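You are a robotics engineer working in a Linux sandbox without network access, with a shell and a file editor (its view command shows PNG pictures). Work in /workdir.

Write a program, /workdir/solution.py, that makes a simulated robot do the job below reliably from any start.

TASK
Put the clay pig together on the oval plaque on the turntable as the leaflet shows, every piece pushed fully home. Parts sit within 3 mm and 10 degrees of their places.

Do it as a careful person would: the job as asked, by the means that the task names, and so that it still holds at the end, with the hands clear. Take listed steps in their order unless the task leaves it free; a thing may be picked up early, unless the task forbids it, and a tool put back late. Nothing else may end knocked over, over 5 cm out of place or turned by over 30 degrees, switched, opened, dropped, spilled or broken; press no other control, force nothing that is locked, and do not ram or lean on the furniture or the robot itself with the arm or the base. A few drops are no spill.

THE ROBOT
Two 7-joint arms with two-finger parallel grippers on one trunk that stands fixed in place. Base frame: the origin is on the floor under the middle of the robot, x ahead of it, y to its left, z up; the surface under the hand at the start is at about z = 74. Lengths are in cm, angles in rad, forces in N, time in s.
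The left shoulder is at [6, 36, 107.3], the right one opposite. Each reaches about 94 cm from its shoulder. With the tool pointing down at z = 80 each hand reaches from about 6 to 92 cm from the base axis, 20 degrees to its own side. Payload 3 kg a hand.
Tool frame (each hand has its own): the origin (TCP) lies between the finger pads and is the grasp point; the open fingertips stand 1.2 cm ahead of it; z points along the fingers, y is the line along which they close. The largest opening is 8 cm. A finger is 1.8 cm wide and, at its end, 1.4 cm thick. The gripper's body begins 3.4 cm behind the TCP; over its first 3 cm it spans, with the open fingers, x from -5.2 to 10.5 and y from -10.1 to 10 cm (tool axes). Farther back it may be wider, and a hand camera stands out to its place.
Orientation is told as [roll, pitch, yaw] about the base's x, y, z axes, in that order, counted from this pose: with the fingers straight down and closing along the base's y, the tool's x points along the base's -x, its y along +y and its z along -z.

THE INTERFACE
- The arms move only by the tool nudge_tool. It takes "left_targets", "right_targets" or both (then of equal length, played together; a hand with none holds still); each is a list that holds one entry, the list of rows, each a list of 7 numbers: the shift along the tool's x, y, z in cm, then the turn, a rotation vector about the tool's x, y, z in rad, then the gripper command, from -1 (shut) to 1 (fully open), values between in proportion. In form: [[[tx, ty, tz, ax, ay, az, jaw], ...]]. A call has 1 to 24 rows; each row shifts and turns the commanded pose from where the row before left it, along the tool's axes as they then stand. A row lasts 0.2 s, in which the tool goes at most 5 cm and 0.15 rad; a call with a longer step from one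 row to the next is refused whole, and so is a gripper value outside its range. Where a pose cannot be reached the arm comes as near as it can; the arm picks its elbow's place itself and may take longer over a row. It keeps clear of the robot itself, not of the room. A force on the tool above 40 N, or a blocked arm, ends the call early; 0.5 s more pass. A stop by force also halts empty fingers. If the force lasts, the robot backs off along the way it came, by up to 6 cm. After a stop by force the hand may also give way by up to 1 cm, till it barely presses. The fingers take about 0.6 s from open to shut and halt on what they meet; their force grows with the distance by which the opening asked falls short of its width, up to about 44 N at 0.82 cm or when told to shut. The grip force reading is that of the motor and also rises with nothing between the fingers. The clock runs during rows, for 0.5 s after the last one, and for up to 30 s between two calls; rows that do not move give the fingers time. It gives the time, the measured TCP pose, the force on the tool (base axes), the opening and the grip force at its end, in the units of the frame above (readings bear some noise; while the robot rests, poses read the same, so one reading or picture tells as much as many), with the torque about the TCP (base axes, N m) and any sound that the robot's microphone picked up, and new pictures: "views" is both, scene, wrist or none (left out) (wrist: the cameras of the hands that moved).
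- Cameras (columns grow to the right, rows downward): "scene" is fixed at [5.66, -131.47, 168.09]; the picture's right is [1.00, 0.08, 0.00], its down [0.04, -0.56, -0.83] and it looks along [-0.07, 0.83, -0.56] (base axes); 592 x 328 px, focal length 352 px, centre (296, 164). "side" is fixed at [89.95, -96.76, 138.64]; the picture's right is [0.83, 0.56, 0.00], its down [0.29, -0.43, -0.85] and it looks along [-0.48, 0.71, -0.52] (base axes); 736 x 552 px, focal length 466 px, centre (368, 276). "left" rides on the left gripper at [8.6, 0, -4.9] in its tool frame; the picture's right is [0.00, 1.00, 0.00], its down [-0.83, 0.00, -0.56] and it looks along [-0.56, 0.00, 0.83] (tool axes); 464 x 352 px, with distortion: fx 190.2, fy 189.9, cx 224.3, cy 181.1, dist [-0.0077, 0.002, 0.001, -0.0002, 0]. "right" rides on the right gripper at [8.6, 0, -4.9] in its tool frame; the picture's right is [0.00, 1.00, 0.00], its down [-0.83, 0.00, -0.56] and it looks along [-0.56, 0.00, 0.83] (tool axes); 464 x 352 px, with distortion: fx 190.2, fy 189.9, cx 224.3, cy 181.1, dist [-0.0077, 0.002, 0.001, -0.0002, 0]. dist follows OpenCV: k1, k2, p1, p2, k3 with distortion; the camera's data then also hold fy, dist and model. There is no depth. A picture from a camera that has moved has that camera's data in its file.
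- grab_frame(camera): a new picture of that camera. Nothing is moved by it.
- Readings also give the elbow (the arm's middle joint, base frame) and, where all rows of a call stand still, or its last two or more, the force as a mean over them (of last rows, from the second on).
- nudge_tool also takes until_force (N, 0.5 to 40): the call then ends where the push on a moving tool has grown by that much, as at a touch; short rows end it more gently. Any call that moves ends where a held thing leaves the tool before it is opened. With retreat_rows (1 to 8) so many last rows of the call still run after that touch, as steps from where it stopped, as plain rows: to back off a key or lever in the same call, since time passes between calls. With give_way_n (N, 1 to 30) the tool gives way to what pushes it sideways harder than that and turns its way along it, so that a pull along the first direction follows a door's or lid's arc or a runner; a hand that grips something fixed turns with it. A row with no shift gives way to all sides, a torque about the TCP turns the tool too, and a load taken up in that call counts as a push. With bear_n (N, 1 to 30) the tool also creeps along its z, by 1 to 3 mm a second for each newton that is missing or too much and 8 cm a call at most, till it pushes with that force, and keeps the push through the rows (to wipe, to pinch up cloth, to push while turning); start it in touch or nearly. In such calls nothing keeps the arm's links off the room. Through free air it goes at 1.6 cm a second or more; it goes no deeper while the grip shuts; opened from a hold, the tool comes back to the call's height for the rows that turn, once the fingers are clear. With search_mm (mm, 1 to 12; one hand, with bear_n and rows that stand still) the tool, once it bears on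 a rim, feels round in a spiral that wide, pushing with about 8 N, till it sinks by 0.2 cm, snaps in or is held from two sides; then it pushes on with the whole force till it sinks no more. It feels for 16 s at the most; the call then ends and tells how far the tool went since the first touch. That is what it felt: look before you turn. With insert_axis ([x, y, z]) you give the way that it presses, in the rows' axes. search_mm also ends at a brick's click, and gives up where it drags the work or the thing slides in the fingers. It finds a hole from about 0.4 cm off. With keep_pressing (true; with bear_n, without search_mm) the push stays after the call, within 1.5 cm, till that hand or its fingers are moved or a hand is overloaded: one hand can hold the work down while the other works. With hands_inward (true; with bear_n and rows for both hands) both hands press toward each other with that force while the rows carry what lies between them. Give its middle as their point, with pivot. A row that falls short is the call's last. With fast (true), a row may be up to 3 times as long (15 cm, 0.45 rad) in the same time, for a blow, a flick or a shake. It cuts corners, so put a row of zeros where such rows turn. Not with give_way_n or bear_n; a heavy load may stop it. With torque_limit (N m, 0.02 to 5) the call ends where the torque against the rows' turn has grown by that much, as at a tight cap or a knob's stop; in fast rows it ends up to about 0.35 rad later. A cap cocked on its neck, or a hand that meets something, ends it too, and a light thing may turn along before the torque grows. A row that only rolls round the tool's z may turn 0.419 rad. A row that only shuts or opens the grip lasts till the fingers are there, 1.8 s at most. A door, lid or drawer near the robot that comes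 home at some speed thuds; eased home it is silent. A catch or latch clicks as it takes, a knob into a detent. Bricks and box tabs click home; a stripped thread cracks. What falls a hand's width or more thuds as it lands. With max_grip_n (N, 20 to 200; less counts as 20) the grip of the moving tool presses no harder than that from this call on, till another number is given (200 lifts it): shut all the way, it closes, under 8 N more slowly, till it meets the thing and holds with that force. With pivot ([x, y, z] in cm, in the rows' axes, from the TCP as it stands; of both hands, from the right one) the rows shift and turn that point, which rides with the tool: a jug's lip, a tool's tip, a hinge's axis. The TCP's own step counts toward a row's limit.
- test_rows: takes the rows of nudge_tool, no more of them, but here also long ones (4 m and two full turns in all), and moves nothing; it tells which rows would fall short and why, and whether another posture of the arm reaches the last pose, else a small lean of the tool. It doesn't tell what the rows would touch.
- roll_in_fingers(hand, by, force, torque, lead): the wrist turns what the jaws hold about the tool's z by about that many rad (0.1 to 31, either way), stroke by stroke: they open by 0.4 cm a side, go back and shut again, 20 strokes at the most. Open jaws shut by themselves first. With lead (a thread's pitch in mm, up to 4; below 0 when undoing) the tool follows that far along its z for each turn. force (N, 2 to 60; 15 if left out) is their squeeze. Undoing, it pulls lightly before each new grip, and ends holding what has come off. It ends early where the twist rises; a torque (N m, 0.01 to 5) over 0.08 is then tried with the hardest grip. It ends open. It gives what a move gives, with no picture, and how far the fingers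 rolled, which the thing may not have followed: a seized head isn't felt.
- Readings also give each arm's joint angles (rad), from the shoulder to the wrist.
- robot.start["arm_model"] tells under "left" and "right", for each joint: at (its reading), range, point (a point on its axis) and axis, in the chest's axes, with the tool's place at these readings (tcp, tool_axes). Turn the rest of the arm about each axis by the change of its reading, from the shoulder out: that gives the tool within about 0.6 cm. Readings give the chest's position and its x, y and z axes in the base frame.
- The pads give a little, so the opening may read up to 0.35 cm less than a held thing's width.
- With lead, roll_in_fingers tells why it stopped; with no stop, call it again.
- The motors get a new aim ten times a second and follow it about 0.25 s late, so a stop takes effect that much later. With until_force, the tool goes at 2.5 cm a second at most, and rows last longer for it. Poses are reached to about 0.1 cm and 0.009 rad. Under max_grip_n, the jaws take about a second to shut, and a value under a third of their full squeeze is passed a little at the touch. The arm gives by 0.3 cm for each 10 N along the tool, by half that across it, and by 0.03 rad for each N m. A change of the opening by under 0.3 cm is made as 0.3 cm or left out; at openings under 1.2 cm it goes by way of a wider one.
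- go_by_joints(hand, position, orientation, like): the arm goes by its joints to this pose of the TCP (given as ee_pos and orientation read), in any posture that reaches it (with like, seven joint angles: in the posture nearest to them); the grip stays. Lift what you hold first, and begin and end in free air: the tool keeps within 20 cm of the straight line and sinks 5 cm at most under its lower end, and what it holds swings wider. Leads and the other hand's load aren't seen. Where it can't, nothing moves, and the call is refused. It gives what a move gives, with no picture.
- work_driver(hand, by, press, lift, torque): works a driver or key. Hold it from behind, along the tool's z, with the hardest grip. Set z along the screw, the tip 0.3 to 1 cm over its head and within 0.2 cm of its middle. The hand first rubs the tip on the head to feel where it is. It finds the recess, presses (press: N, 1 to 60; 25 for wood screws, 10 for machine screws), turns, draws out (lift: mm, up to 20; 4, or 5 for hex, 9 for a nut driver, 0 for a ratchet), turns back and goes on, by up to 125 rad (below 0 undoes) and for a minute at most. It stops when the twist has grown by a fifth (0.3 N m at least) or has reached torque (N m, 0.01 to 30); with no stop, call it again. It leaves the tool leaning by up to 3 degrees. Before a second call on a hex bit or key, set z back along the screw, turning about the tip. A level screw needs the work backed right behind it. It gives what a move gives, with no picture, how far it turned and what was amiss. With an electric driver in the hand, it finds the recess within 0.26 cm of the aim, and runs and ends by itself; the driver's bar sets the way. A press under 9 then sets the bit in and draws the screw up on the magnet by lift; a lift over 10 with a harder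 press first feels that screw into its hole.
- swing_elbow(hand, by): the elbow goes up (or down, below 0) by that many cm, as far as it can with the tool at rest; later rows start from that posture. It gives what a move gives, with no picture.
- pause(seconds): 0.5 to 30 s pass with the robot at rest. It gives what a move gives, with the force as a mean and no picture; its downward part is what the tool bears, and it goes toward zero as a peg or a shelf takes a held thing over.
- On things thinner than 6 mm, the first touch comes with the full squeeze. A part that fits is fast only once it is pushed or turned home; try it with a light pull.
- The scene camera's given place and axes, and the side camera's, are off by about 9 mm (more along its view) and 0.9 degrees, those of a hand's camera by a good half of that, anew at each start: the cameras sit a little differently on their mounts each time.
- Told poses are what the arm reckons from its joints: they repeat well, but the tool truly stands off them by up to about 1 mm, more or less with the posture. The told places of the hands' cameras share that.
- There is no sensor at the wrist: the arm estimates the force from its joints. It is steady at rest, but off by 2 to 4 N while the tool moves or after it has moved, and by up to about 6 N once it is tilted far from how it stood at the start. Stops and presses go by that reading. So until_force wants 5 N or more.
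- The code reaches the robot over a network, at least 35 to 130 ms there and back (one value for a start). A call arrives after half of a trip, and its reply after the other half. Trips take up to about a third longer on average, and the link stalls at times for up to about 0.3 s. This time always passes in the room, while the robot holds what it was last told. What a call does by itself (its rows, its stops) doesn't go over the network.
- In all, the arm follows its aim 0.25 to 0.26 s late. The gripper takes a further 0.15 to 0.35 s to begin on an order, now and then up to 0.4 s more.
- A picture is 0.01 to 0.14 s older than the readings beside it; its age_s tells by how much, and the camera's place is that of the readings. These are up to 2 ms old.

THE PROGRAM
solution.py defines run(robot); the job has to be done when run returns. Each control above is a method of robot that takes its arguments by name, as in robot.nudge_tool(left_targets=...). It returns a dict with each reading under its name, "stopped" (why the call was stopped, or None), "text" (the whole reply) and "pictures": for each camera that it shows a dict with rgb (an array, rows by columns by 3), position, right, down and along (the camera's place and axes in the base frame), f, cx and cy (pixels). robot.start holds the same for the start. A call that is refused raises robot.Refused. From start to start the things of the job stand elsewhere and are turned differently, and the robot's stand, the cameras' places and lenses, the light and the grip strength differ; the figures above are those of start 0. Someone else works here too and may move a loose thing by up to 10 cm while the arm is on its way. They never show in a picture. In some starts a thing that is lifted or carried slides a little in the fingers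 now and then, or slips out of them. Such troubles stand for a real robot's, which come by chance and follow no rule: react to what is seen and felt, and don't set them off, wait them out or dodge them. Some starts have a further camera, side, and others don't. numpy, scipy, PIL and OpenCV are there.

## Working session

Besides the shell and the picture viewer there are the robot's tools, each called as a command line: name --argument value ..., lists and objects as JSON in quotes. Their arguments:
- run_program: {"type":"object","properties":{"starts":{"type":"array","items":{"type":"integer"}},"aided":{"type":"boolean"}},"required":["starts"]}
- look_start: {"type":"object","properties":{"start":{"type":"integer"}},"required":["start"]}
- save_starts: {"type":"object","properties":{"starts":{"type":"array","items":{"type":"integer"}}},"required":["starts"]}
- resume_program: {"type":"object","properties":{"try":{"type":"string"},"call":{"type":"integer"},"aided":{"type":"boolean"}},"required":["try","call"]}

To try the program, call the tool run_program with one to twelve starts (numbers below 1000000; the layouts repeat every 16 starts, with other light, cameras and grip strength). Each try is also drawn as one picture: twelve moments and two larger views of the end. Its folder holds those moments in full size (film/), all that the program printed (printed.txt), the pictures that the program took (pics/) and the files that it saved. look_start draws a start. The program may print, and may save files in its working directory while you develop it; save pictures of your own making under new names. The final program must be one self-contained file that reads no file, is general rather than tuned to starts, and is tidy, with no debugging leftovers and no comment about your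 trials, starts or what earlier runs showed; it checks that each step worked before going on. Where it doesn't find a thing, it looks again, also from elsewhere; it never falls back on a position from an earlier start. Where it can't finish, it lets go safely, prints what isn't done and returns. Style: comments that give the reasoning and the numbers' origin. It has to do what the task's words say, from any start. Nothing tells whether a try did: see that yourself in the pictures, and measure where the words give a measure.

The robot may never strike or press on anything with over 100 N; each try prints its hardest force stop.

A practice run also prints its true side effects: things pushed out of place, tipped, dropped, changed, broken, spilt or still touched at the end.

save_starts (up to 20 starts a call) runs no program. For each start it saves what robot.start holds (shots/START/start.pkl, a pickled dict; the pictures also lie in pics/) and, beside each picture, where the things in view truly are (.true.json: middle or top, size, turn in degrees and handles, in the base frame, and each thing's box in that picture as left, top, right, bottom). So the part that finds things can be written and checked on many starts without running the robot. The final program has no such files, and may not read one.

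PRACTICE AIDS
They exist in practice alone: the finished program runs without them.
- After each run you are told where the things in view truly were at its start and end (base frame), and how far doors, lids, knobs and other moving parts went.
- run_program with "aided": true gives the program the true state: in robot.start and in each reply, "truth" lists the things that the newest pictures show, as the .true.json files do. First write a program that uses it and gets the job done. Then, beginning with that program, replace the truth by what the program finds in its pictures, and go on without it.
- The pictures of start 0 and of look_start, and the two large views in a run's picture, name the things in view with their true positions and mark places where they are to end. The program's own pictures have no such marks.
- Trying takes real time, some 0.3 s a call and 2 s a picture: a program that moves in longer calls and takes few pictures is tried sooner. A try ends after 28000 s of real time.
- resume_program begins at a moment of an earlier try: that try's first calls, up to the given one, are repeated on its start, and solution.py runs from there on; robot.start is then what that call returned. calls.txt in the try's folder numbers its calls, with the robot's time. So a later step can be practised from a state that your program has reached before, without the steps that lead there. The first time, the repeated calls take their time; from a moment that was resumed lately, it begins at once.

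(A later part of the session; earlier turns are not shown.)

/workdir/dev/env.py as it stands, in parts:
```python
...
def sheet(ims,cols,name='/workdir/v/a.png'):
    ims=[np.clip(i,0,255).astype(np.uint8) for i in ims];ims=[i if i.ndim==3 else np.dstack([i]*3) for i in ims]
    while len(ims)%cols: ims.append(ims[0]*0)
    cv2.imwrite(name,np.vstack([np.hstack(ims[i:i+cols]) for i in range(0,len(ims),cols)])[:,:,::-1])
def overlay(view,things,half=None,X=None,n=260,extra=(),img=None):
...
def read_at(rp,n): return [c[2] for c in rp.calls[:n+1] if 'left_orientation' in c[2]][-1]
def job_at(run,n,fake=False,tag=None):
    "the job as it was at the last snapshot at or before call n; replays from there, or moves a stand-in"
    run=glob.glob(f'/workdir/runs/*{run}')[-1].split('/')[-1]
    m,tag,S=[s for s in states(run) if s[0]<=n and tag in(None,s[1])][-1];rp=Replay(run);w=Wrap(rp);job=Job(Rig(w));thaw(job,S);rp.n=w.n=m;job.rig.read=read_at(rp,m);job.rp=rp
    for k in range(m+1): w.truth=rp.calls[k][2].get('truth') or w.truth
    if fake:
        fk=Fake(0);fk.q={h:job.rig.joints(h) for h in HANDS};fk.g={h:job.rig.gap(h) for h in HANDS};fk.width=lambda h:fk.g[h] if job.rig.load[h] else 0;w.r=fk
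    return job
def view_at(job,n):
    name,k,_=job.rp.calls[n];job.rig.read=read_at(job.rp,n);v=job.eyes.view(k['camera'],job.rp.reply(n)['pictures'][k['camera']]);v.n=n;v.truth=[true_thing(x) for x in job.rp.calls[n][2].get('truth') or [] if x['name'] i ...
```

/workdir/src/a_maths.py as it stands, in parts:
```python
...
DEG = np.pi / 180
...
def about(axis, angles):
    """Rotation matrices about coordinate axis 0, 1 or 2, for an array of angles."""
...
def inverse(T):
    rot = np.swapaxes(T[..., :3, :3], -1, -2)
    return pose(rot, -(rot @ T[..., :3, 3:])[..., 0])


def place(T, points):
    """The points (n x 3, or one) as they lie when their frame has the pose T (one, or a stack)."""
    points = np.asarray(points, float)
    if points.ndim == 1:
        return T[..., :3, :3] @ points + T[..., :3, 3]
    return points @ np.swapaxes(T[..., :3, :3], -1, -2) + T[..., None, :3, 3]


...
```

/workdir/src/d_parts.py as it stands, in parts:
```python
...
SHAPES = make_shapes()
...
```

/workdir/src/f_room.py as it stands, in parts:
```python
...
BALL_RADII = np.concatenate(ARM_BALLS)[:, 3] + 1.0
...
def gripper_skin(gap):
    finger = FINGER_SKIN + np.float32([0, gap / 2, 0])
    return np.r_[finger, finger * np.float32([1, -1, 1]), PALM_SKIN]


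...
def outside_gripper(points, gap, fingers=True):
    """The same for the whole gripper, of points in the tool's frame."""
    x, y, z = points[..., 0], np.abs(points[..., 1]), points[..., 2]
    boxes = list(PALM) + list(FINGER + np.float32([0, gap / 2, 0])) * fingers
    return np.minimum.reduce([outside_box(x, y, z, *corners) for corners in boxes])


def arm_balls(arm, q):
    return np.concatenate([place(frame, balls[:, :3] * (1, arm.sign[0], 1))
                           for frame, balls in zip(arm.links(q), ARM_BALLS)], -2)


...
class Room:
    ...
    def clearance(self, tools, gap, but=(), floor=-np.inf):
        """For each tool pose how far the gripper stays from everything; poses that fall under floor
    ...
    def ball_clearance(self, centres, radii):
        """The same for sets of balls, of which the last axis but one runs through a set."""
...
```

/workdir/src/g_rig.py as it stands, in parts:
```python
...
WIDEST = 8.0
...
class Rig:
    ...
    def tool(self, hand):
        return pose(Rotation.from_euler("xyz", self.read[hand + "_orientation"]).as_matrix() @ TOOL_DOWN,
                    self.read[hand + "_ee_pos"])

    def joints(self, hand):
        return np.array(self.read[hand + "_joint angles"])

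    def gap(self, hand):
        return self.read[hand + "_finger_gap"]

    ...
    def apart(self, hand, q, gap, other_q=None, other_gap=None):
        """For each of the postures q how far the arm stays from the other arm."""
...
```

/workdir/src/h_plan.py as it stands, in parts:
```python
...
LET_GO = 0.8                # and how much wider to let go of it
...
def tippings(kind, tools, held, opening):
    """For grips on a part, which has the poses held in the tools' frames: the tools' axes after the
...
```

```bash
cd /workdir && cat dev/show_gauge.py; cat dev/fake.py
```

```text
# show_gauge RUN call... : overlays after the gauge that begins at/before each call
import os
exec(open('/workdir/dev/env.py').read())
run=sys.argv[1];ims=[];half=float(os.environ.get('HALF',3.2))
for n in map(int,sys.argv[2:]):
    job=job_at(run,n,tag='gauge');m=job.rig.robot.n+1;rig=job.rig;hand=[h for h in HANDS if rig.load[h]][0];i=len(job.room.built)
    V=[]
    while job.rp.calls[m+len(V)][0]=='grab_frame' and len(V)<2: V.append(view_at(job,m+len(V)))
    goal=job.gauge_seat(V,i);job.gauge_load(hand,V,0.4);part=job.held(hand)
    for v in V:
        X=place(goal,np.array([0,0,1.5]));ims+=[overlay(v,[],half,X,300),overlay(v,[part]+job.room.built+[job.room.plaque],half,X,300)]
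sheet(ims,4)
import glob
"kinematic stand-in for the robot (no pictures, no contact)"
class Fake:
    offline=True
    class Refused(Exception): pass
    def __init__(s,start):
        s.start=pickle.load(open(f'/workdir/shots/{start}/start.pkl','rb'));s.arm={h:Arm(h,s.start) for h in HANDS}
        s.q={h:np.array(s.start[h+'_joint angles']) for h in HANDS};s.g={h:8. for h in HANDS};s.t=0;s.width=lambda h:0
    def reply(s,stopped=None):
        r=dict(stopped=stopped,text='',t=s.t,pictures=s.start['pictures'])
        for h in HANDS:
            T=s.arm[h].tool(s.q[h]);r[h+'_ee_pos']=T[:3,3].round(2).tolist();r[h+'_orientation']=Rotation.from_matrix(T[:3,:3]@TOOL_DOWN).as_euler('xyz').tolist()
            r[h+'_joint angles']=s.q[h].tolist();r[h+'_finger_gap']=s.g[h];r[h+'_gripper_force']=0;r[h+'_force']=[0,0,0];r[h+'_moment']=[0,0,0]
        return r
    def go_by_joints(s,hand,position,orientation,like):
        s.t+=1+np.abs(s.q[hand]-like).max()*2.5;s.q[hand]=np.array(like);return s.reply()
    def nudge_tool(s,**k):
        for h in HANDS:
            if h+'_targets' in k:
                T=s.arm[h].tool(s.q[h]);P=[]
                for r in k[h+'_targets'][0]: T=T@pose(turn(r[3:6]),r[:3]);P.append(T);s.t+=.2
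                Q=s.arm[h].follow(s.q[h],P)
                if Q is None: return s.reply('fell short')
                s.q[h]=Q[-1];s.g[h]=max(r[6]*4+4,s.width(h))
        s.t+=.5;return s.reply()
    def grab_frame(s,camera): return s.reply()
    def pause(s,seconds): return s.reply()
class End(BaseException): pass
class Replay:
    "plays a run's tape back"
    offline=True
    class Refused(Exception): pass
    def __init__(s,run,upto=10**9):
        s.dir=f'/workdir/runs/{run}';s.calls=[];s.n=0;s.upto=upto;s.off=[]
        with open(s.dir+'/tape.pkl','rb') as f:
            try:
                while True: s.calls.append(pickle.load(f))
            except EOFError: pass
        names=sorted({f.split('/')[-1].split('_')[0] for f in glob.glob(s.dir+'/pics/*.png')},key=int)
        s.names=dict(zip([n for n,c in enumerate(s.calls) if c[2]['pictures']],names))
        s.start=s.reply(0)
    def reply(s,n):
        r=dict(s.calls[n][2]);r['pictures']={c:{**p,'rgb':cv2.imread(f'{s.dir}/pics/{s.names[n]}_{c}.png')[:,:,::-1]} for c,p in r['pictures'].items()};return r
    def __getattr__(s,name):
        def f(**k):
            s.n+=1
            if s.n>=len(s.calls) or s.n>s.upto or s.calls[s.n][0]!=name: raise End(s.n,name,k)
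            return s.reply(s.n)
        return f
```

```bash
cd /workdir && export OPENBLAS_NUM_THREADS=1 && python3 dev/show_gauge.py 018_start2 586 593 600 622
```

```text
(no output)
```

View /workdir/v/a.png

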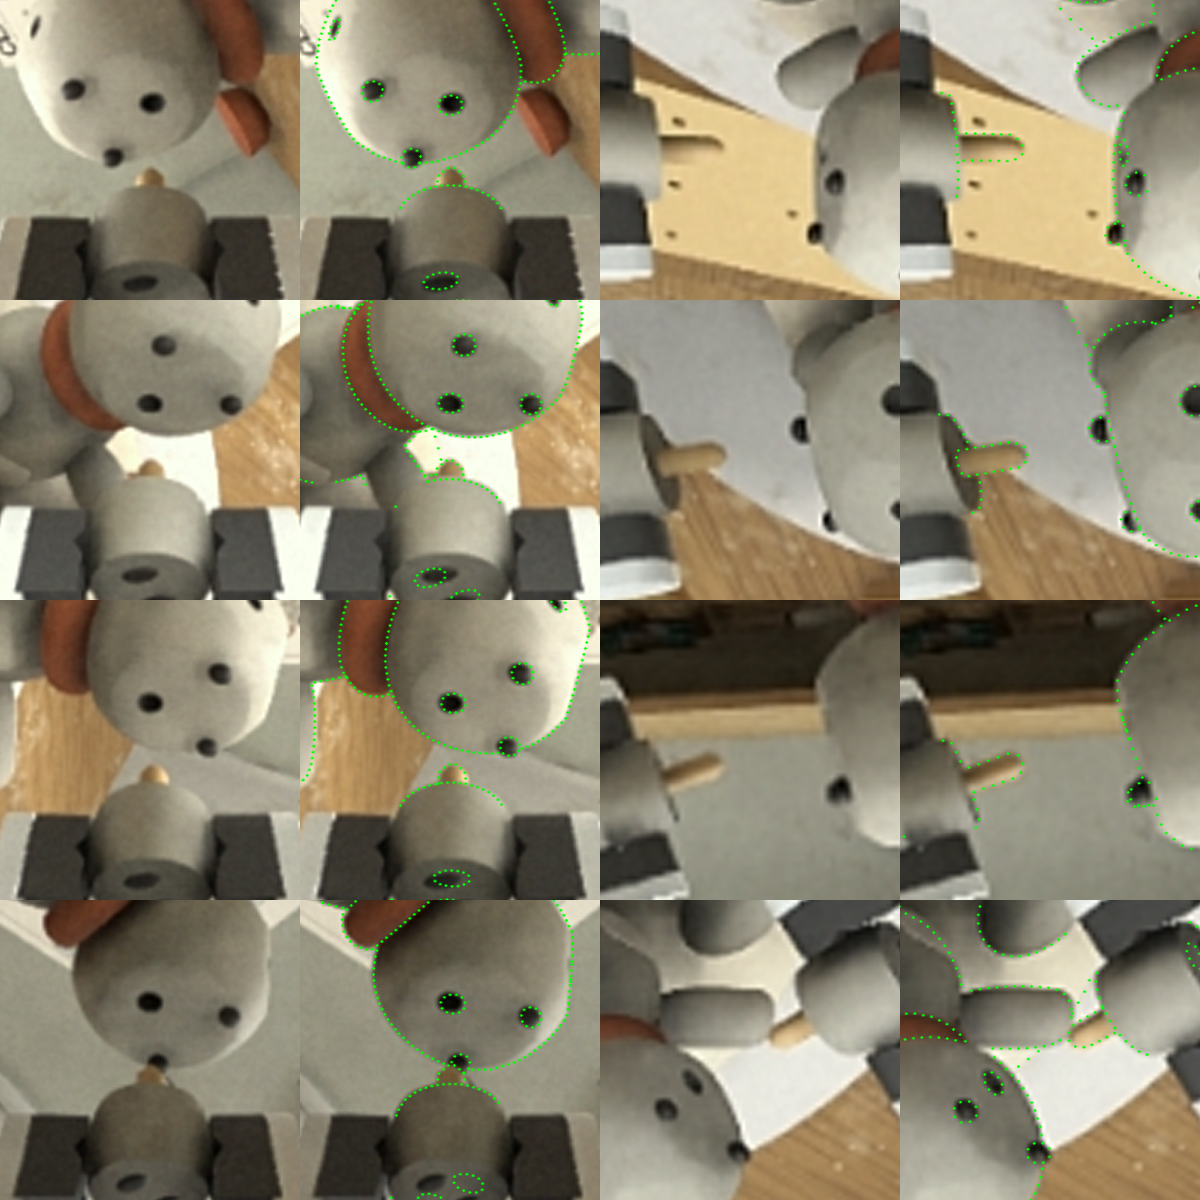

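```bash
cd /workdir && export OPENBLAS_NUM_THREADS=1 && cat > /tmp/a.py <<'E'
exec(open('/workdir/dev/env.py').read())
job=job_at('018_start0',660,fake=True,tag='advance');rig=job.rig;hand='right';load=rig.load[hand]
print(load.T,rig.gap(hand))
rot,c=tippings(load.kind,rig.tool(hand)[None],load.T[None],rig.gap(hand)+LET_GO);print(rot,c)
leans = np.arange(-99, 100, 4.5) * DEG
rot = rig.tool(hand)[:3,:3] @ about(1, leans)
points = np.concatenate([solid.points for solid in SHAPES['snout']])[::3]
lowest = (rot[..., 2, :] @ place(load.T, points).T).min(-1)
print(((rot[..., 2, :] @ gripper_skin(3).T).min(-1) - lowest).round(2))
print(rig.tool(hand))
E
python3 /tmp/a.py; ./lg 018_start4 825 856 -v | cut -c1-220 | tail -42
```

```text
[[-0.   -0.    1.   -1.21]
 [ 0.74  0.67  0.   -0.  ]
 [-0.67  0.74  0.    0.66]
 [ 0.    0.    0.    1.  ]] 2.13
[[[ 0.    0.32  0.95]
  [ 0.76  0.61 -0.21]
  [-0.65  0.72 -0.25]]] [inf]
[ -7.34  -7.1   -6.84  -6.57  -6.3   -6.04  -5.78  -5.53  -5.3   -5.07  -4.85  -4.65  -4.47  -4.29  -4.11  -3.93  -3.93  -4.04  -4.16  -4.3   -4.46  -4.64  -4.8   -4.98
  -5.17  -5.38  -5.59  -5.81  -6.03  -6.21  -6.4   -6.6   -6.8   -7.13  -7.6   -8.07  -8.69  -9.4  -10.1  -10.79 -11.45 -12.09 -12.7  -13.28 -13.81]
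[[-0.93  0.32 -0.15 59.62]
 [ 0.09  0.61  0.78  0.08]
 [ 0.34  0.72 -0.6  93.03]
 [ 0.    0.    0.    1.  ]]
#826 1401.5 r nudge 1r [-0.38 -0 -0] j0.0 {'until_force': 8} -> [71.7, 7.92, 93.6] F[-2.4, 0.3, 2.1] M[0.25, 0.12, 0.18] g1.96/28.6
refit ear 0.61 25 v2 0.0s
refit ear 0.65 26 v2 0.3s
load [-1.45 0.02 0.75] [1 -0 0] [err ear [-4.4 5.5 0.6] 63d x49]
OFF [0.2 -0.3 -0.3] [0 0 0] 1.0s n2 x47 [err head [-1.3 0.8 0] 0d x1] TRUE [-1 0.1 -0.4] 1d
#829 1403.8 r nudge 1r [0 0 0] j3.6 -> [71.71, 7.92, 93.59] F[-2.39, 0.27, 2.15] M[0.24, 0.12, 0.2] g3.55/0.1
#830 1405.0 r nudge 3r [3.22 0.02 -0.01] j3.6 -> [72.14, 10.25, 95.69] F[-4.5, 0.2, 0.7] M[0.27, -0.02, 0.2] g3.55/0.0
#833 1409.5 l go_by -> [37.96, 33.02, 108.03] F[1.5, 1.5, -0.5] M[0.04, 0.06, -0.11] g5.03/0.2
votes ear [70 0] v2
CHECK TRUE [-2.4 -0.1 -0.3] 8d
== step 12 hat call 833 t 1410
-- inspect ['hat']
#834 1412.0 r go_by -> [67.68, 6.07, 116.98] F[-3.7, -0.3, 2.9] M[0.28, 0.29, 0.31] g3.55/0.0
#835 1414.2 r go_by -> [64.05, -1.63, 109.75] F[-4.0, 0.6, 2.7] M[0.24, 0.2, 0.09] g3.55/0.0
#836 1416.7 r go_by -> [65.56, -15.57, 82.34] F[-2.6, 1.4, 2.8] M[-0.16, -0.15, -0.01] g3.55/0.1
#838 1418.2 r go_by -> [65.59, -22.05, 83.95] F[-2.9, 1.1, 2.8] M[-0.1, -0.23, 0.02] g3.55/0.1
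refit hat 0.09 139 v2 0.2s
#840 1421.3 r go_by -> [69.02, -28.54, 84.79] F[-2.3, 0.3, 2.2] M[-0.04, -0.24, 0.0] g3.55/0.1
refit hat 0.07 209 v3 0.2s
refit hat 0.85 240 v3 0.1s
refit hat 0.85 240 v3 0.1s
confirm hat [73.53 -21.8 77.52] [0.95 0.17 -0.28] [err hat [6.6 1.5 0.2] 147d]
plan_move 4.8s right hat c16.9 w1.8 op3.4 pick el81/az-170/cam10 c0.7 seat el-7/az-42/cam137 c5.1
#842 1427.5 r nudge 1r [0 0 0] j3.4 -> [69.03, -28.54, 84.79] F[-2.24, 0.27, 2.26] M[-0.04, -0.23, 0.01] g3.55/0.1
#843 1429.6 r go_by -> [74.42, -21.7, 83.66] F[-1.7, -0.4, 1.4] M[0.03, -0.19, 0.09] g3.55/0.0
refit hat 0.76 62 v1 0.0s
confirm hat [73.52 -21.8 77.52] [0.95 0.16 -0.28] [err hat [6.6 1.5 0.2] 147d]
#845 1433.3 r nudge 6r [0.82 0 5.44] j3.4 {'until_force': 8} -> [74.41, -21.69, 78.11] F[-2.7, 0.7, 2.4] M[-0.03, -0.35, 0.04] g3.55/0.0
#846 1434.5 r nudge 1r [0 0 0] j0.0 -> [74.51, -21.61, 78.12] F[-2.09, 0.32, 2.86] M[0.05, -0.29, 0.08] g0.0/22.9
#847 1435.8 r nudge 1r [0 0 0] j3.4 -> [74.51, -21.61, 78.12] F[-1.91, 0.23, 3.0] M[0.04, -0.29, 0.07] g3.4/0.1 heard: thud, thud
#848 1437.0 r nudge 3r [-0.82 -0 -5.44] j3.4 -> [74.5, -21.59, 83.68] F[-1.7, 0.0, 2.1] M[-0.02, -0.06, 0.03] g3.4/0.1
Step 13: the grip on the hat failed
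== step 12 hat call 848 t 1437
-- search [array([73.53, -21.8 , 77.52]), 11]
#849 1438.1 r go_by -> [76.27, -22.09, 90.79] F[-2.5, 0.7, 1.2] M[-0.08, -0.24, 0.12] g3.4/0.1
#851 1440.4 r go_by -> [66.43, -29.32, 88.77] F[-1.6, 1.8, 2.1] M[-0.16, -0.14, 0.04] g3.4/0.0
#853 1442.1 r go_by -> [68.52, -19.18, 89.97] F[-3.1, 0.1, 1.3] M[0.08, -0.26, 0.1] g3.4/0.0
-- parts 0s missing ['hat']
== step 12 hat call 854 t 1442
#855 1444.4 r go_by -> [55.92, -29.77, 104.16] F[-2.2, 0.7, 1.6] M[-0.05, -0.27, 0.09] g3.4/0.1
#856 1446.5 r go_by -> [37.99, -32.99, 108.06] F[-2.3, 0.4, 1.0] M[-0.04, -0.3, 0.01] g3.4/0.0
```

```bash
cd /workdir && export OPENBLAS_NUM_THREADS=1 && cat > /tmp/a.py <<'E'
exec(open('/workdir/dev/env.py').read())
job=job_at('018_start4',833,tag='advance');ims=[]
for n in (837,839,841,844):
    v=view_at(job,n)
    raw=[t for t in job.rp.calls[n][2]['truth'] if 'hat' in t['name']];print(raw)
    ims.append(overlay(v,[],4.5,[73.5,-21.8,77.5],400))
for n in (850,852): ims.append(overlay(view_at(job,n),[],9,[73.5,-21.8,77.5],400))
sheet(ims,3)
E
python3 /tmp/a.py; python3 dev/events.py 018_start4 | tail -20
```

```text
[{'name': 'pointed clay hat', 'centre': [73.2, -21.9, 77.6], 'size': [1.8, 1.8, 4.1], 'yaw': -81.0, 'tilt': 107, 'foot_top_z': [76.1, 79.1]}]
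[{'name': 'pointed clay hat', 'centre': [73.2, -21.9, 77.6], 'size': [1.8, 1.8, 4.1], 'yaw': -81.0, 'tilt': 107, 'foot_top_z': [76.1, 79.1]}]
[{'name': 'pointed clay hat', 'centre': [73.2, -21.9, 77.6], 'size': [1.8, 1.8, 4.1], 'yaw': -81.0, 'tilt': 107, 'foot_top_z': [76.1, 79.1]}]
[{'name': 'pointed clay hat', 'centre': [73.2, -21.9, 77.6], 'size': [1.8, 1.8, 4.1], 'yaw': -81.0, 'tilt': 107, 'foot_top_z': [76.1, 79.1]}]
018_start4 166-167 SLID trotter [ 0.2 -0.5  8.6]; 298-299 arm [ 84.5 -22.6  75.7]->[ 83.8 -22.5  75.7] near7; 299-300 arm [ 83.8 -22.5  75.7]->[ 79.4 -22.3  75.7] near7; 381-382 apple [70.3 -0.7 83.5]->[69.3 -0.7 83.5] near10; 381-382 trotter [66.4  7.6 83.3]->[67.   8.1 83.3] near5; 381-382 trotter [66.4  7.6 83.3]->[66.2  3.  83.3] near5; 384-385 apple [69.3 -0.7 83.5]->[69.5 -1.2 83.5] near9; 384-385 trotter [67.   8.1 83.3]->[67.4  7.6 83.3] near4; 384-385 trotter [67.   8.1 83.3]->[66.5  2.5 83.3] near4; 384-385 arm [68.9  2.8 86.2]->[69.2  2.2 86.2] near5; 384-385 arm [68.9  2.8 86.2]->[68.8  7.5 8
```

View /workdir/v/a.png

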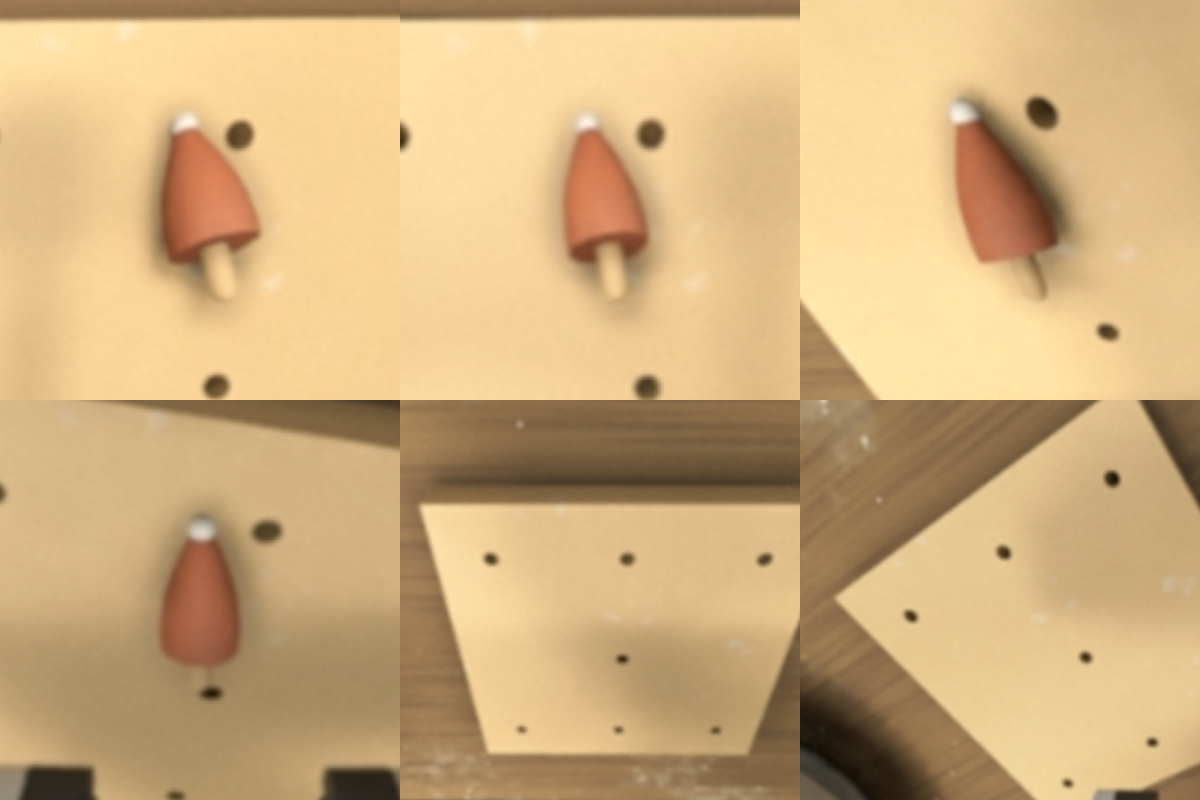

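```bash
cd /workdir && ./lg 018_start7 568 625 -v | grep -vE "refit|go_by" | cut -c1-260 | head -60
```

```text
confirm ear [69.13 -15.77 75.48] [0.65 -0.76 -0] [err ear [1.4 -2.7 -0.2] 141d x141]
plan_move 0.5s None
plan_move 0.6s None
-- make_room [10]
plan_move 0.8s right ear c10.0 w2.1 op3.7 pick el90/az45/cam135 c0.6 seat el0/az5/cam95 c2.8
plan_shift 1.3s right ear c6.1 w2.2 op2.9 pick el90/az0/cam-135 c1.0 seat el90/az0/cam-45 c0.6
#574 861.4 r nudge 1r [0 0 0] j2.9 -> [74.22, -10.38, 83.37] F[0.35, 1.34, 0.5] M[-0.09, 0.04, -0.07] g2.93/0.1
confirm ear [70.25 -20.44 75.48] [-0.7 -0.71 0] [err ear [-0.3 0.8 -0.2] 0d x0]
#577 867.4 r nudge 6r [0 0 5.5] j2.9 {'until_force': 8} -> [71.02, -19.73, 76.7] F[0.5, 2.4, 2.0] M[-0.22, 0.15, 0.05] g2.93/0.1 stopped in row 6 (right hand): the force on the tool passed its limit at 40 N (th
#578 868.3 r nudge 1r [0 0 0] j2.9 -> [71.02, -19.73, 76.71] F[0.44, 2.47, 1.34] M[-0.24, 0.15, 0.05] g2.93/0.0
#579 869.5 r nudge 3r [0.02 -0.01 -5.1] j2.9 -> [70.96, -19.77, 81.79] F[1.5, 2.0, 0.7] M[-0.21, 0.14, 0.11] g2.93/0.1
Step 11: the grip on the ear failed
== step 10 ear call 579 t 870
-- search [array([70.3 , -20.46, 75.48]), 11]
-- parts 0s missing [] hat[59 -13]t0 ear[69 -16]t90 ear[70 -20]t90
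== step 10 ear call 585 t 875
-- inspect ['ear']
confirm ear [70.31 -20.38 75.48] [-0.7 -0.71 -0] [err ear [0.4 1.4 -0.2] 1d x1]
plan_move 0.5s None
plan_move 0.5s None
-- make_room [10]
plan_shift 0.4s None
plan_move 0.7s right ear c10.0 w2.1 op3.7 pick el90/az-14/cam-104 c0.6 seat el0/az5/cam95 c2.8
plan_shift 1.3s right ear c6.5 w2.2 op2.9 pick el90/az0/cam46 c1.7 seat el90/az0/cam-104 c0.6
#590 881.7 r nudge 1r [0 0 0] j2.9 -> [73.52, -18.69, 83.98] F[2.09, 0.76, 0.32] M[-0.18, 0.18, -0.01] g2.93/0.2
confirm ear [70.22 -20.53 75.48] [-0.71 -0.7 -0] [err ear [-0.5 -0 -0.2] 0d x0]
#594 890.8 r nudge 6r [0 0 5.5] j2.9 {'until_force': 8} -> [71.02, -19.72, 76.71] F[0.3, 1.0, 0.8] M[-0.09, 0.11, 0.0] g2.93/0.0 stopped in row 6 (right hand): the force on the tool changed by as much as was as
#595 891.6 r nudge 1r [0 0 0] j2.9 -> [71.03, -19.7, 76.71] F[0.48, 1.17, 0.4] M[-0.1, 0.1, 0.0] g2.93/0.1
#596 892.9 r nudge 3r [0.05 -0.03 -5.09] j2.9 -> [71.03, -19.53, 81.75] F[0.6, 2.3, -0.5] M[-0.25, 0.08, 0.04] g2.93/0.1
Step 11: the grip on the ear failed
== step 10 ear call 596 t 893
-- search [array([70.31, -20.38, 75.48]), 11]
-- parts 0s missing [] hat[59 -13]t0 ear[69 -16]t90 ear[70 -20]t90
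== step 10 ear call 603 t 900
-- inspect ['ear']
confirm ear [70.24 -20.48 75.48] [-0.7 -0.71 0] [err ear [-0.4 0.4 -0.2] 1d x1]
plan_move 0.5s None
plan_move 0.5s None
-- make_room [10]
plan_shift 0.3s None
plan_move 0.8s right ear c10.5 w2.1 op3.7 pick el90/az166/cam-104 c0.6 seat el0/az5/cam-85 c3.2
plan_shift 1.2s right ear c6.1 w2.2 op2.9 pick el90/az0/cam-134 c1.0 seat el90/az0/cam-104 c0.6
#608 907.5 r nudge 1r [0 0 0] j2.9 -> [64.97, -20.97, 82.6] F[-0.28, 1.99, 0.83] M[0.04, 0.07, -0.11] g2.93/0.1
confirm ear [70.26 -20.43 75.48] [-0.71 -0.71 0] [err ear [-0.1 1 -0.2] 0d x0]
#612 915.6 r nudge 6r [0 0 5.5] j2.9 {'until_force': 8} -> [70.94, -19.77, 76.36] F[0.9, 2.0, 1.0] M[-0.21, 0.05, -0.04] g2.93/0.1
#613 916.8 r nudge 1r [0 0 0] j0.0 -> [70.94, -19.77, 76.35] F[0.87, 1.88, 1.04] M[-0.2, 0.07, -0.04] g1.94/40.0
#614 918.2 r nudge 4r [0 0 -5.5] j0.0 -> [70.97, -19.83, 81.83] F[0.7, 2.7, -0.3] M[-0.28, 0.06, -0.01] g1.94/40.2
load [-0.36 0.02 0.81] [1 0 0.01] [err ear [-0.1 0 0.1] 1d x0]
-- lay_down ['right']
load [-0.19 0.04 1.09] [1 -0.01 -0.02] [err ear [-0.9 -1.7 1.8] 2d x1]
#618 923.5 r nudge 5r [0 0 4.78] j0.0 {'until_force': 8} -> [80.76, -24.57, 75.81] F[2.0, 1.3, 1.2] M[-0.06, 0.24, 0.08] g1.94/39.9 stopped in row 5 (right hand): the force on the tool changed by as much as was
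#619 924.7 r nudge 1r [0 0 0] j3.5 -> [80.76, -24.56, 75.8] F[1.92, 1.38, 0.96] M[-0.08, 0.24, 0.07] g3.55/0.2
#620 926.2 r nudge 4r [-0.02 0.05 -4.59] j3.5 -> [80.71, -24.55, 80.46] F[0.2, 0.9, -0.1] M[-0.15, 0.02, 0.01] g3.55/0.1
-- search [array([80.45, -25.69, 74.75]), 4]
-- parts 0s missing [] hat[59 -13]t0 ear[69 -16]t90 ear[80 -25]t90
== step 10 ear call 624 t 929
-- inspect ['ear']
```

```bash
cd /workdir && grep -h "^Refused" runs/018_start*/log.txt | cut -c1-330; ./lg 018_start2 335 344 -v | cut -c1-200
```

```text
Refused go_by_joints {'hand': 'left', 'position': [86.4, 21.77, 81.19], 'orientation': [0.0, 0.94, -2.29], 'like': [0.47, 1.16, -0.29, 1.11, -0.95, 0.78, -1.23]} it found no way there; nothing moved
Refused go_by_joints {'hand': 'left', 'position': [82.45, 12.48, 81.14], 'orientation': [0.0, 0.95, 1.9], 'like': [-0.06, 1.08, 0.38, 1.28, 0.98, 0.64, 1.18]} it found no way there; nothing moved
Refused go_by_joints {'hand': 'left', 'position': [82.45, 12.48, 81.14], 'orientation': [0.0, 0.95, 1.9], 'like': [-0.21, 1.15, 0.61, 1.31, 0.71, 0.54, 1.29]} it found no way there; nothing moved
Refused go_by_joints {'hand': 'left', 'position': [58.54, 30.97, 89.62], 'orientation': [-0.58, -0.35, 2.03], 'like': [0.2, 0.2, -0.01, 2.37, -1.21, 0.63, -3.14]} it found no way there; nothing moved
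Refused go_by_joints {'hand': 'left', 'position': [61.45, 31.26, 102.92], 'orientation': [-0.72, -0.46, 1.79], 'like': [0.31, -0.05, -0.14, 2.37, -1.29, 0.63, -3.46]} it found no way there; nothing moved
Refused go_by_joints {'hand': 'left', 'position': [59.34, 40.62, 95.93], 'orientation': [-0.64, 0.01, 2.33], 'like': [-0.82, 0.05, 0.74, 2.44, -1.27, 0.43, -2.92]} it found no way there; nothing moved
Refused go_by_joints {'hand': 'left', 'position': [60.35, 42.21, 106.01], 'orientation': [-0.78, 0.27, 2.29], 'like': [-0.59, -0.16, 0.38, 2.46, -1.34, 0.14, -2.79]} it found no way there; nothing moved
Refused go_by_joints {'hand': 'left', 'position': [59.86, 42.41, 126.09], 'orientation': [-1.15, 0.52, 2.45], 'like': [-0.51, -0.46, 0.37, 2.36, -1.28, 0.39, -2.55]} it found no way there; nothing moved
Refused go_by_joints {'hand': 'left', 'position': [59.86, 42.41, 126.09], 'orientation': [-1.21, 0.03, 2.24], 'like': [-0.51, -0.46, 0.37, 2.36, -1.28, 0.39, -3.08]} it found no way there; nothing moved
Refused go_by_joints {'hand': 'left', 'position': [58.13, 13.3, 134.0], 'orientation': [-1.35, 0.4, 1.86], 'like': [-0.46, -0.56, 0.74, 2.2, -1.09, 0.32, -2.78]} it found no way there; nothing moved
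Refused go_by_joints {'hand': 'left', 'position': [55.42, 20.36, 111.36], 'orientation': [-1.11, 0.26, 1.87], 'like': [-0.78, -0.61, 0.95, 2.46, -1.83, 0.0, -2.06]} it found no way there; nothing moved
Refused go_by_joints {'hand': 'left', 'position': [53.97, 19.04, 115.05], 'orientation': [-1.09, 0.26, 1.75], 'like': [-0.75, -0.64, 0.88, 2.36, -2.11, -0.18, -1.84]} it found no way there; nothing moved
Refused go_by_joints {'hand': 'left', 'position': [50.27, 12.29, 123.18], 'orientation': [-1.03, 1.35, 2.26], 'like': [-0.62, -1.02, 0.9, 2.53, -1.32, 0.02, -1.27]} it found no way there; nothing moved
Refused go_by_joints {'hand': 'left', 'position': [68.13, 6.07, 87.2], 'orientation': [-0.53, 0.47, -0.44], 'like': [0.2, 1.07, 0.2, 0.93, 0.31, 1.65, -0.02]} it found no way there; nothing moved
Refused go_by_joints {'hand': 'left', 'position': [68.13, 6.07, 87.2], 'orientation': [-0.53, 0.47, -0.44], 'like': [0.4, 1.08, -0.18, 0.91, 0.61, 1.72, -0.13]} it found no way there; nothing moved
#335 467.7 r go_by -> [57.78, -26.71, 89.34] F[-1.5, 0.1, 0.0] M[0.01, -0.03, 0.04] g3.53/0.0
#336 469.8 r go_by -> [55.63, -34.23, 86.62] F[-2.1, -1.7, 0.0] M[0.33, -0.21, 0.09] g3.53/0.0
#337 472.0 r go_by -> [52.25, -41.11, 84.11] F[-2.1, -0.5, -2.2] M[0.18, -0.11, 0.02] g3.53/0.0
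#338 474.1 r go_by -> [47.78, -47.33, 81.85] F[-0.6, -0.4, 0.7] M[0.18, 0.01, 0.09] g3.53/0.1
refit arm 0.69 71 v1 0.1s
confirm arm [47.75 -47.24 75.77] [-0.39 0.92 -0] [err arm [-0.1 -0.3 0.6] 2d]
#340 477.0 r nudge 6r [0 0 5.5] j3.5 {'until_force': 8} -> [47.82, -47.33, 76.35] F[-1.7, -2.0, -1.3] M[0.31, -0.17, 0.1] g3.53/0.0
#341 478.2 r nudge 1r [0 0 0] j0.0 -> [47.81, -47.33, 76.34] F[-1.48, -2.23, -1.23] M[0.34, -0.14, 0.1] g1.51/32.1
#342 479.4 r nudge 1r [0 0 0] j3.5 -> [47.81, -47.33, 76.34] F[-1.38, -2.31, -1.31] M[0.35, -0.14, 0.09] g3.53/0.0
#343 480.5 r nudge 3r [0 0 -5.5] j3.5 -> [47.78, -47.28, 81.87] F[-0.2, -0.3, -2.8] M[0.08, -0.04, 0.08] g3.53/0.0
Step 6: the grip on the arm failed
== step 5 arm call 343 t 480
-- search [array([47.76, -47.22, 75.77]), 11]
#344 481.8 r go_by -> [46.71, -45.69, 89.57] F[-0.3, -0.7, -1.2] M[0.17, 0.01, 0.06] g3.53/0.0
```

```bash
cd /workdir && export OPENBLAS_NUM_THREADS=1 && cat > dev/refusals.py <<'E'
exec(open('/workdir/dev/env.py').read())
import re,ast
def terms(rig,hand,q):
    arm=rig.arms[hand];balls,tools=arm_balls(arm,q),arm.tool(q)
    own=(outside_gripper(place(inverse(tools),balls[:,:10]),WIDEST)-BALL_RADII[:10]+1).min(1)
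    leaf=rig.room.ball_clearance(balls,BALL_RADII)
    return np.c_[own,leaf,rig.room.clearance(tools,rig.gap(hand)),rig.apart(hand,q,rig.gap(hand))]
for run in sys.argv[1:]:
    n=0;d=glob.glob(f'/workdir/runs/*{run}')[-1]
    for l in open(d+'/log.txt'):
        if l[0]=='#': n=int(l[1:].split()[0])
        if l.startswith('Refused'):
            k=ast.literal_eval(l[l.index('{'):l.index('}')+1]);job=job_at(run,n);job.rig.read=read_at(job.rp,n);h=k['hand'];a=job.rig.joints(h);b=np.array(k['like'])
            t=terms(job.rig,h,np.linspace(a,b,15));print(run,n,h,a,b,'\n    own/arm/tool/apart a',t[0].round(1),'b',t[-1].round(1),'min',t.min(0).round(1),'from',job.rig.tool(h)[:3,3].round(0),'to',k['position'])
print(job.rig.arms['left'].low,job.rig.arms['left'].high)
E
python3 dev/refusals.py 018_start3 018_start7; cat src/b_kin.py
```

```text
018_start3 236 left [ 0.43  0.79 -0.04  1.35 -0.05  0.7   0.24] [ 0.47  1.16 -0.29  1.11 -0.95  0.78 -1.23] 
    own/arm/tool/apart a [ 2.5 14.3  2.  18.9] b [ 2.5  2.2  1.4 25.8] min [ 2.5  2.2  1.4 18.9] from [80.  6. 93.] to [86.4, 21.77, 81.19]
018_start3 236 left [ 0.43  0.79 -0.04  1.35 -0.05  0.7   0.24] [-0.06  1.08  0.38  1.28  0.98  0.64  1.18] 
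    own/arm/tool/apart a [ 2.5 14.3  2.  18.9] b [ 2.5  3.8  2.  32.7] min [ 2.5  3.8  2.  18.9] from [80.  6. 93.] to [82.45, 12.48, 81.14]
018_start3 236 left [ 0.43  0.79 -0.04  1.35 -0.05  0.7   0.24] [-0.21  1.15  0.61  1.31  0.71  0.54  1.29] 
    own/arm/tool/apart a [ 2.5 14.3  2.  18.9] b [ 2.5  1.2  2.  32.4] min [ 2.5  1.2  1.8 18.9] from [80.  6. 93.] to [82.45, 12.48, 81.14]
018_start7 166 left [ 0.62  0.26 -0.28  2.49 -2.59  0.07 -3.46] [ 0.2   0.2  -0.01  2.37 -1.21  0.63 -3.14] 
    own/arm/tool/apart a [ 2.5  7.8  2.  29. ] b [ 2.5 11.7  2.  35.1] min [ 2.5  7.8  1.7 22.4] from [44. 20. 82.] to [58.54, 30.97, 89.62]
018_start7 166 left [ 0.62  0.26 -0.28  2.49 -2.59  0.07 -3.46] [ 0.31 -0.05 -0.14  2.37 -1.29  0.63 -3.46] 
    own/arm/tool/apart a [ 2.5  7.8  2.  29. ] b [ 2.5 18.2  2.  32.2] min [ 2.5  7.8  2.  21. ] from [44. 20. 82.] to [61.45, 31.26, 102.92]
018_start7 169 left [-1.16 -0.3   0.96  2.55 -2.53 -0.05 -3.13] [-0.82  0.05  0.74  2.44 -1.27  0.43 -2.92] 
    own/arm/tool/apart a [ 2.5 11.9  2.  34.2] b [ 2.5 15.5  2.  32.8] min [ 2.5 11.9  2.  31. ] from [49. 43. 97.] to [59.34, 40.62, 95.93]
018_start7 170 left [-1.02 -0.58  0.73  2.47 -2.56 -0.41 -3.08] [-0.59 -0.16  0.38  2.46 -1.34  0.14 -2.79] 
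    own/arm/tool/apart a [ 2.5 13.2  2.  27.7] b [ 2.5 16.9  2.  31.4] min [ 2.5 13.1  2.  26.9] from [ 47.  41. 108.] to [60.35, 42.21, 106.01]
018_start7 170 left [-1.02 -0.58  0.73  2.47 -2.56 -0.41 -3.08] [-0.51 -0.46  0.37  2.36 -1.28  0.39 -2.55] 
    own/arm/tool/apart a [ 2.5 13.2  2.  27.7] b [ 2.5 22.2  2.  34.7] min [ 2.5 13.2  2.  26.2] from [ 47.  41. 108.] to [59.86, 42.41, 126.09]
018_start7 170 left [-1.02 -0.58  0.73  2.47 -2.56 -0.41 -3.08] [-0.51 -0.46  0.37  2.36 -1.28  0.39 -3.08] 
    own/arm/tool/apart a [ 2.5 13.2  2.  27.7] b [ 2.5 22.2  2.  34.4] min [ 2.5 13.2  2.  25.4] from [ 47.  41. 108.] to [59.86, 42.41, 126.09]
018_start7 171 left [-1.05 -0.89  1.27  2.45 -2.37 -0.2  -3.25] [-0.46 -0.56  0.74  2.2  -1.09  0.32 -2.78] 
    own/arm/tool/apart a [ 2.5 23.1  2.  22.8] b [ 2.5 27.9  2.  14.8] min [ 2.5 23.1  2.  13.7] from [ 51.  25. 103.] to [58.13, 13.3, 134.0]
018_start7 171 left [-1.05 -0.89  1.27  2.45 -2.37 -0.2  -3.25] [-0.78 -0.61  0.95  2.46 -1.83  0.   -2.06] 
    own/arm/tool/apart a [ 2.5 23.1  2.  22.8] b [ 2.5 26.3  2.  22.4] min [ 2.5 23.1  2.  19.8] from [ 51.  25. 103.] to [55.42, 20.36, 111.36]
018_start7 172 left [-0.9  -0.94  1.07  2.32 -2.7  -0.45 -2.99] [-0.75 -0.64  0.88  2.36 -2.11 -0.18 -1.84] 
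    own/arm/tool/apart a [ 2.5 32.   2.  20.9] b [ 2.5 29.7  2.  22.7] min [ 2.5 29.7  2.  16.7] from [ 48.  24. 113.] to [53.97, 19.04, 115.05]
018_start7 172 left [-0.9  -0.94  1.07  2.32 -2.7  -0.45 -2.99] [-0.62 -1.02  0.9   2.53 -1.32  0.02 -1.27] 
    own/arm/tool/apart a [ 2.5 32.   2.  20.9] b [ 2.5 34.9  2.  15.1] min [ 2.5 29.4  2.  10.8] from [ 48.  24. 113.] to [50.27, 12.29, 123.18]
018_start7 451 left [ 1.34  0.58 -0.4   1.5  -1.05  0.73 -1.43] [ 0.2   1.07  0.2   0.93  0.31  1.65 -0.02] 
    own/arm/tool/apart a [ 2.5 24.8  2.   8.5] b [ 2.5  9.3  2.  42.5] min [2.5 8.9 1.8 8.5] from [ 53. -27. 108.] to [68.13, 6.07, 87.2]
018_start7 451 left [ 1.34  0.58 -0.4   1.5  -1.05  0.73 -1.43] [ 0.4   1.08 -0.18  0.91  0.61  1.72 -0.13] 
    own/arm/tool/apart a [ 2.5 24.8  2.   8.5] b [ 2.5  9.3  2.  42.1] min [2.5 9.3 1.7 8.5] from [ 53. -27. 108.] to [68.13, 6.07, 87.2]
[-2.86 -1.73 -2.86  0.1  -2.86 -0.58 -3.65] [2.86 1.73 2.86 3.04 2.86 3.12 2.08]
# ----------------------------------------------------------------------------------------------
# The arms' kinematics. The lengths are those of robot.start["arm_model"] with all joints at zero,
# where the arm stands straight up and its joints turn about z, y, z, y, z, y, z.
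# ----------------------------------------------------------------------------------------------
UPPER_ARM = np.array([8.25, 0, 31.6])       # shoulder to elbow
FOREARM = np.array([-8.25, 0, 38.4])        # elbow to wrist
WRIST_TO_TCP = np.array([-8.8, 0, 20.7])
JOINT_MARGIN = 0.12                         # kept from each joint's end, so that short moves still fit


class Arm:
    def __init__(self, hand, start):
        model = start["arm_model"][hand]
        self.hand = hand
        self.side = 1 if hand == "left" else -1
        self.shoulder = np.add(start["chest position"], model["point"][0])
        self.sign = np.where(np.arange(7) % 2, 1, np.sign(model["axis"][0][2]))
        self.low, self.high = np.array(model["range"]).T

    def links(self, q):
        """The frames of the elbow, the forearm's end, the wrist and the tool, for joint angles q."""
        a = np.asarray(q) * self.sign
        upper = about(2, a[..., 0]) @ about(1, a[..., 1]) @ about(2, a[..., 2])
        lower = upper @ about(1, a[..., 3])
        twisted = lower @ about(2, a[..., 4])
        wrist = twisted @ about(1, a[..., 5])
        elbow_at = self.shoulder + upper @ UPPER_ARM
        wrist_at = elbow_at + lower @ FOREARM
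        return (pose(lower, elbow_at), pose(twisted, wrist_at), pose(wrist, wrist_at),
                pose(wrist @ about(2, a[..., 6]), wrist_at + wrist @ WRIST_TO_TCP))

    def tool(self, q):
        return self.links(q)[3]

    def postures(self, T, samples=110):
        """All joint angles that give the tool the pose T. With the last joint fixed the rest
        follows in closed form, so that joint is stepped through its range."""
        last = np.linspace(self.low[6], self.high[6], samples) * self.sign[6]
        wrist = T[:3, :3] @ about(2, -last)
        reach = T[:3, 3] - wrist @ WRIST_TO_TCP - self.shoulder
        upper, fore = np.linalg.norm(UPPER_ARM), np.linalg.norm(FOREARM)
        cosine = (np.sum(reach ** 2, 1) - upper ** 2 - fore ** 2) / (2 * upper * fore)
        bend = (np.arccos(np.clip(cosine, -1, 1)) + np.arctan2(UPPER_ARM[0], UPPER_ARM[2])
                - np.arctan2(FOREARM[0], FOREARM[2]))
        in_forearm = about(1, -bend) @ UPPER_ARM + FOREARM
        in_wrist = np.einsum("nji,nj->ni", wrist, reach)
        sine = -in_wrist[:, 1] / np.minimum(in_forearm[:, 0], -1e-6)
        keep = np.flatnonzero((np.abs(cosine) < 0.985) & (np.abs(sine) < 1))   # never quite stretched
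        twist = np.arcsin(sine[keep])
        twist, keep = np.r_[twist, wrap(np.pi - twist)], np.r_[keep, keep]
        nod = wrap(np.arctan2(in_forearm[keep, 0] * np.cos(twist), in_forearm[keep, 2])
                   - np.arctan2(in_wrist[keep, 0], in_wrist[keep, 2]))
        r = wrist[keep] @ about(1, -nod) @ about(2, -twist) @ about(1, -bend[keep])
        lean = np.arccos(np.clip(r[:, 2, 2], -1, 1))
        first, third = np.arctan2(r[:, 1, 2], r[:, 0, 2]), np.arctan2(r[:, 2, 1], -r[:, 2, 0])
        rest = np.c_[bend[keep], twist, nod, last[keep]]
        q = np.r_[np.c_[first, lean, third, rest],
                  np.c_[wrap(first + np.pi), -lean, wrap(third + np.pi), rest]] * self.sign
        return q[np.all((q > self.low + JOINT_MARGIN) & (q < self.high - JOINT_MARGIN), 1)]

    def awkwardness(self, q):
        """Small for an elbow that stands up over the line from shoulder to wrist, for an arm that is
        not stretched and for joints far from their ends."""
        room = np.minimum(q - self.low, self.high - q)
        return (0.5 * q[..., 0] ** 2 + 0.8 * q[..., 2] ** 2 + 0.3 * q[..., 4] ** 2
                + 6 * np.sum(np.maximum(0.5 - room, 0) ** 2, -1)
                + 6 * np.maximum(1.15 - q[..., 3], 0) ** 2)

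    def follow(self, q, poses):
        """Joint angles along a run of tool poses when each step moves the joints least, as the
        robot's own straight moves roughly do; None where that leaves the joints' ranges."""
        out = []
        for T in poses:
            for _ in range(8):
                near = self.tool(q + np.r_[np.zeros((1, 7)), 1e-4 * np.eye(7)])
                miss = np.c_[(T[:3, 3] - near[:, :3, 3]) / 30,
                             turn_vector(T[:3, :3] @ np.swapaxes(near[:, :3, :3], 1, 2))]
                if np.linalg.norm(miss[0]) < 1e-3:
                    break
                slope = (miss[0] - miss[1:]).T / 1e-4
                q = q + slope.T @ np.linalg.solve(slope @ slope.T + 1e-4 * np.eye(6), miss[0])
            else:
                return None
            if np.any(q < self.low + 0.03) or np.any(q > self.high - 0.03) or q[3] < 0.7:
                return None
            out.append(q)
        return np.array(out)
```

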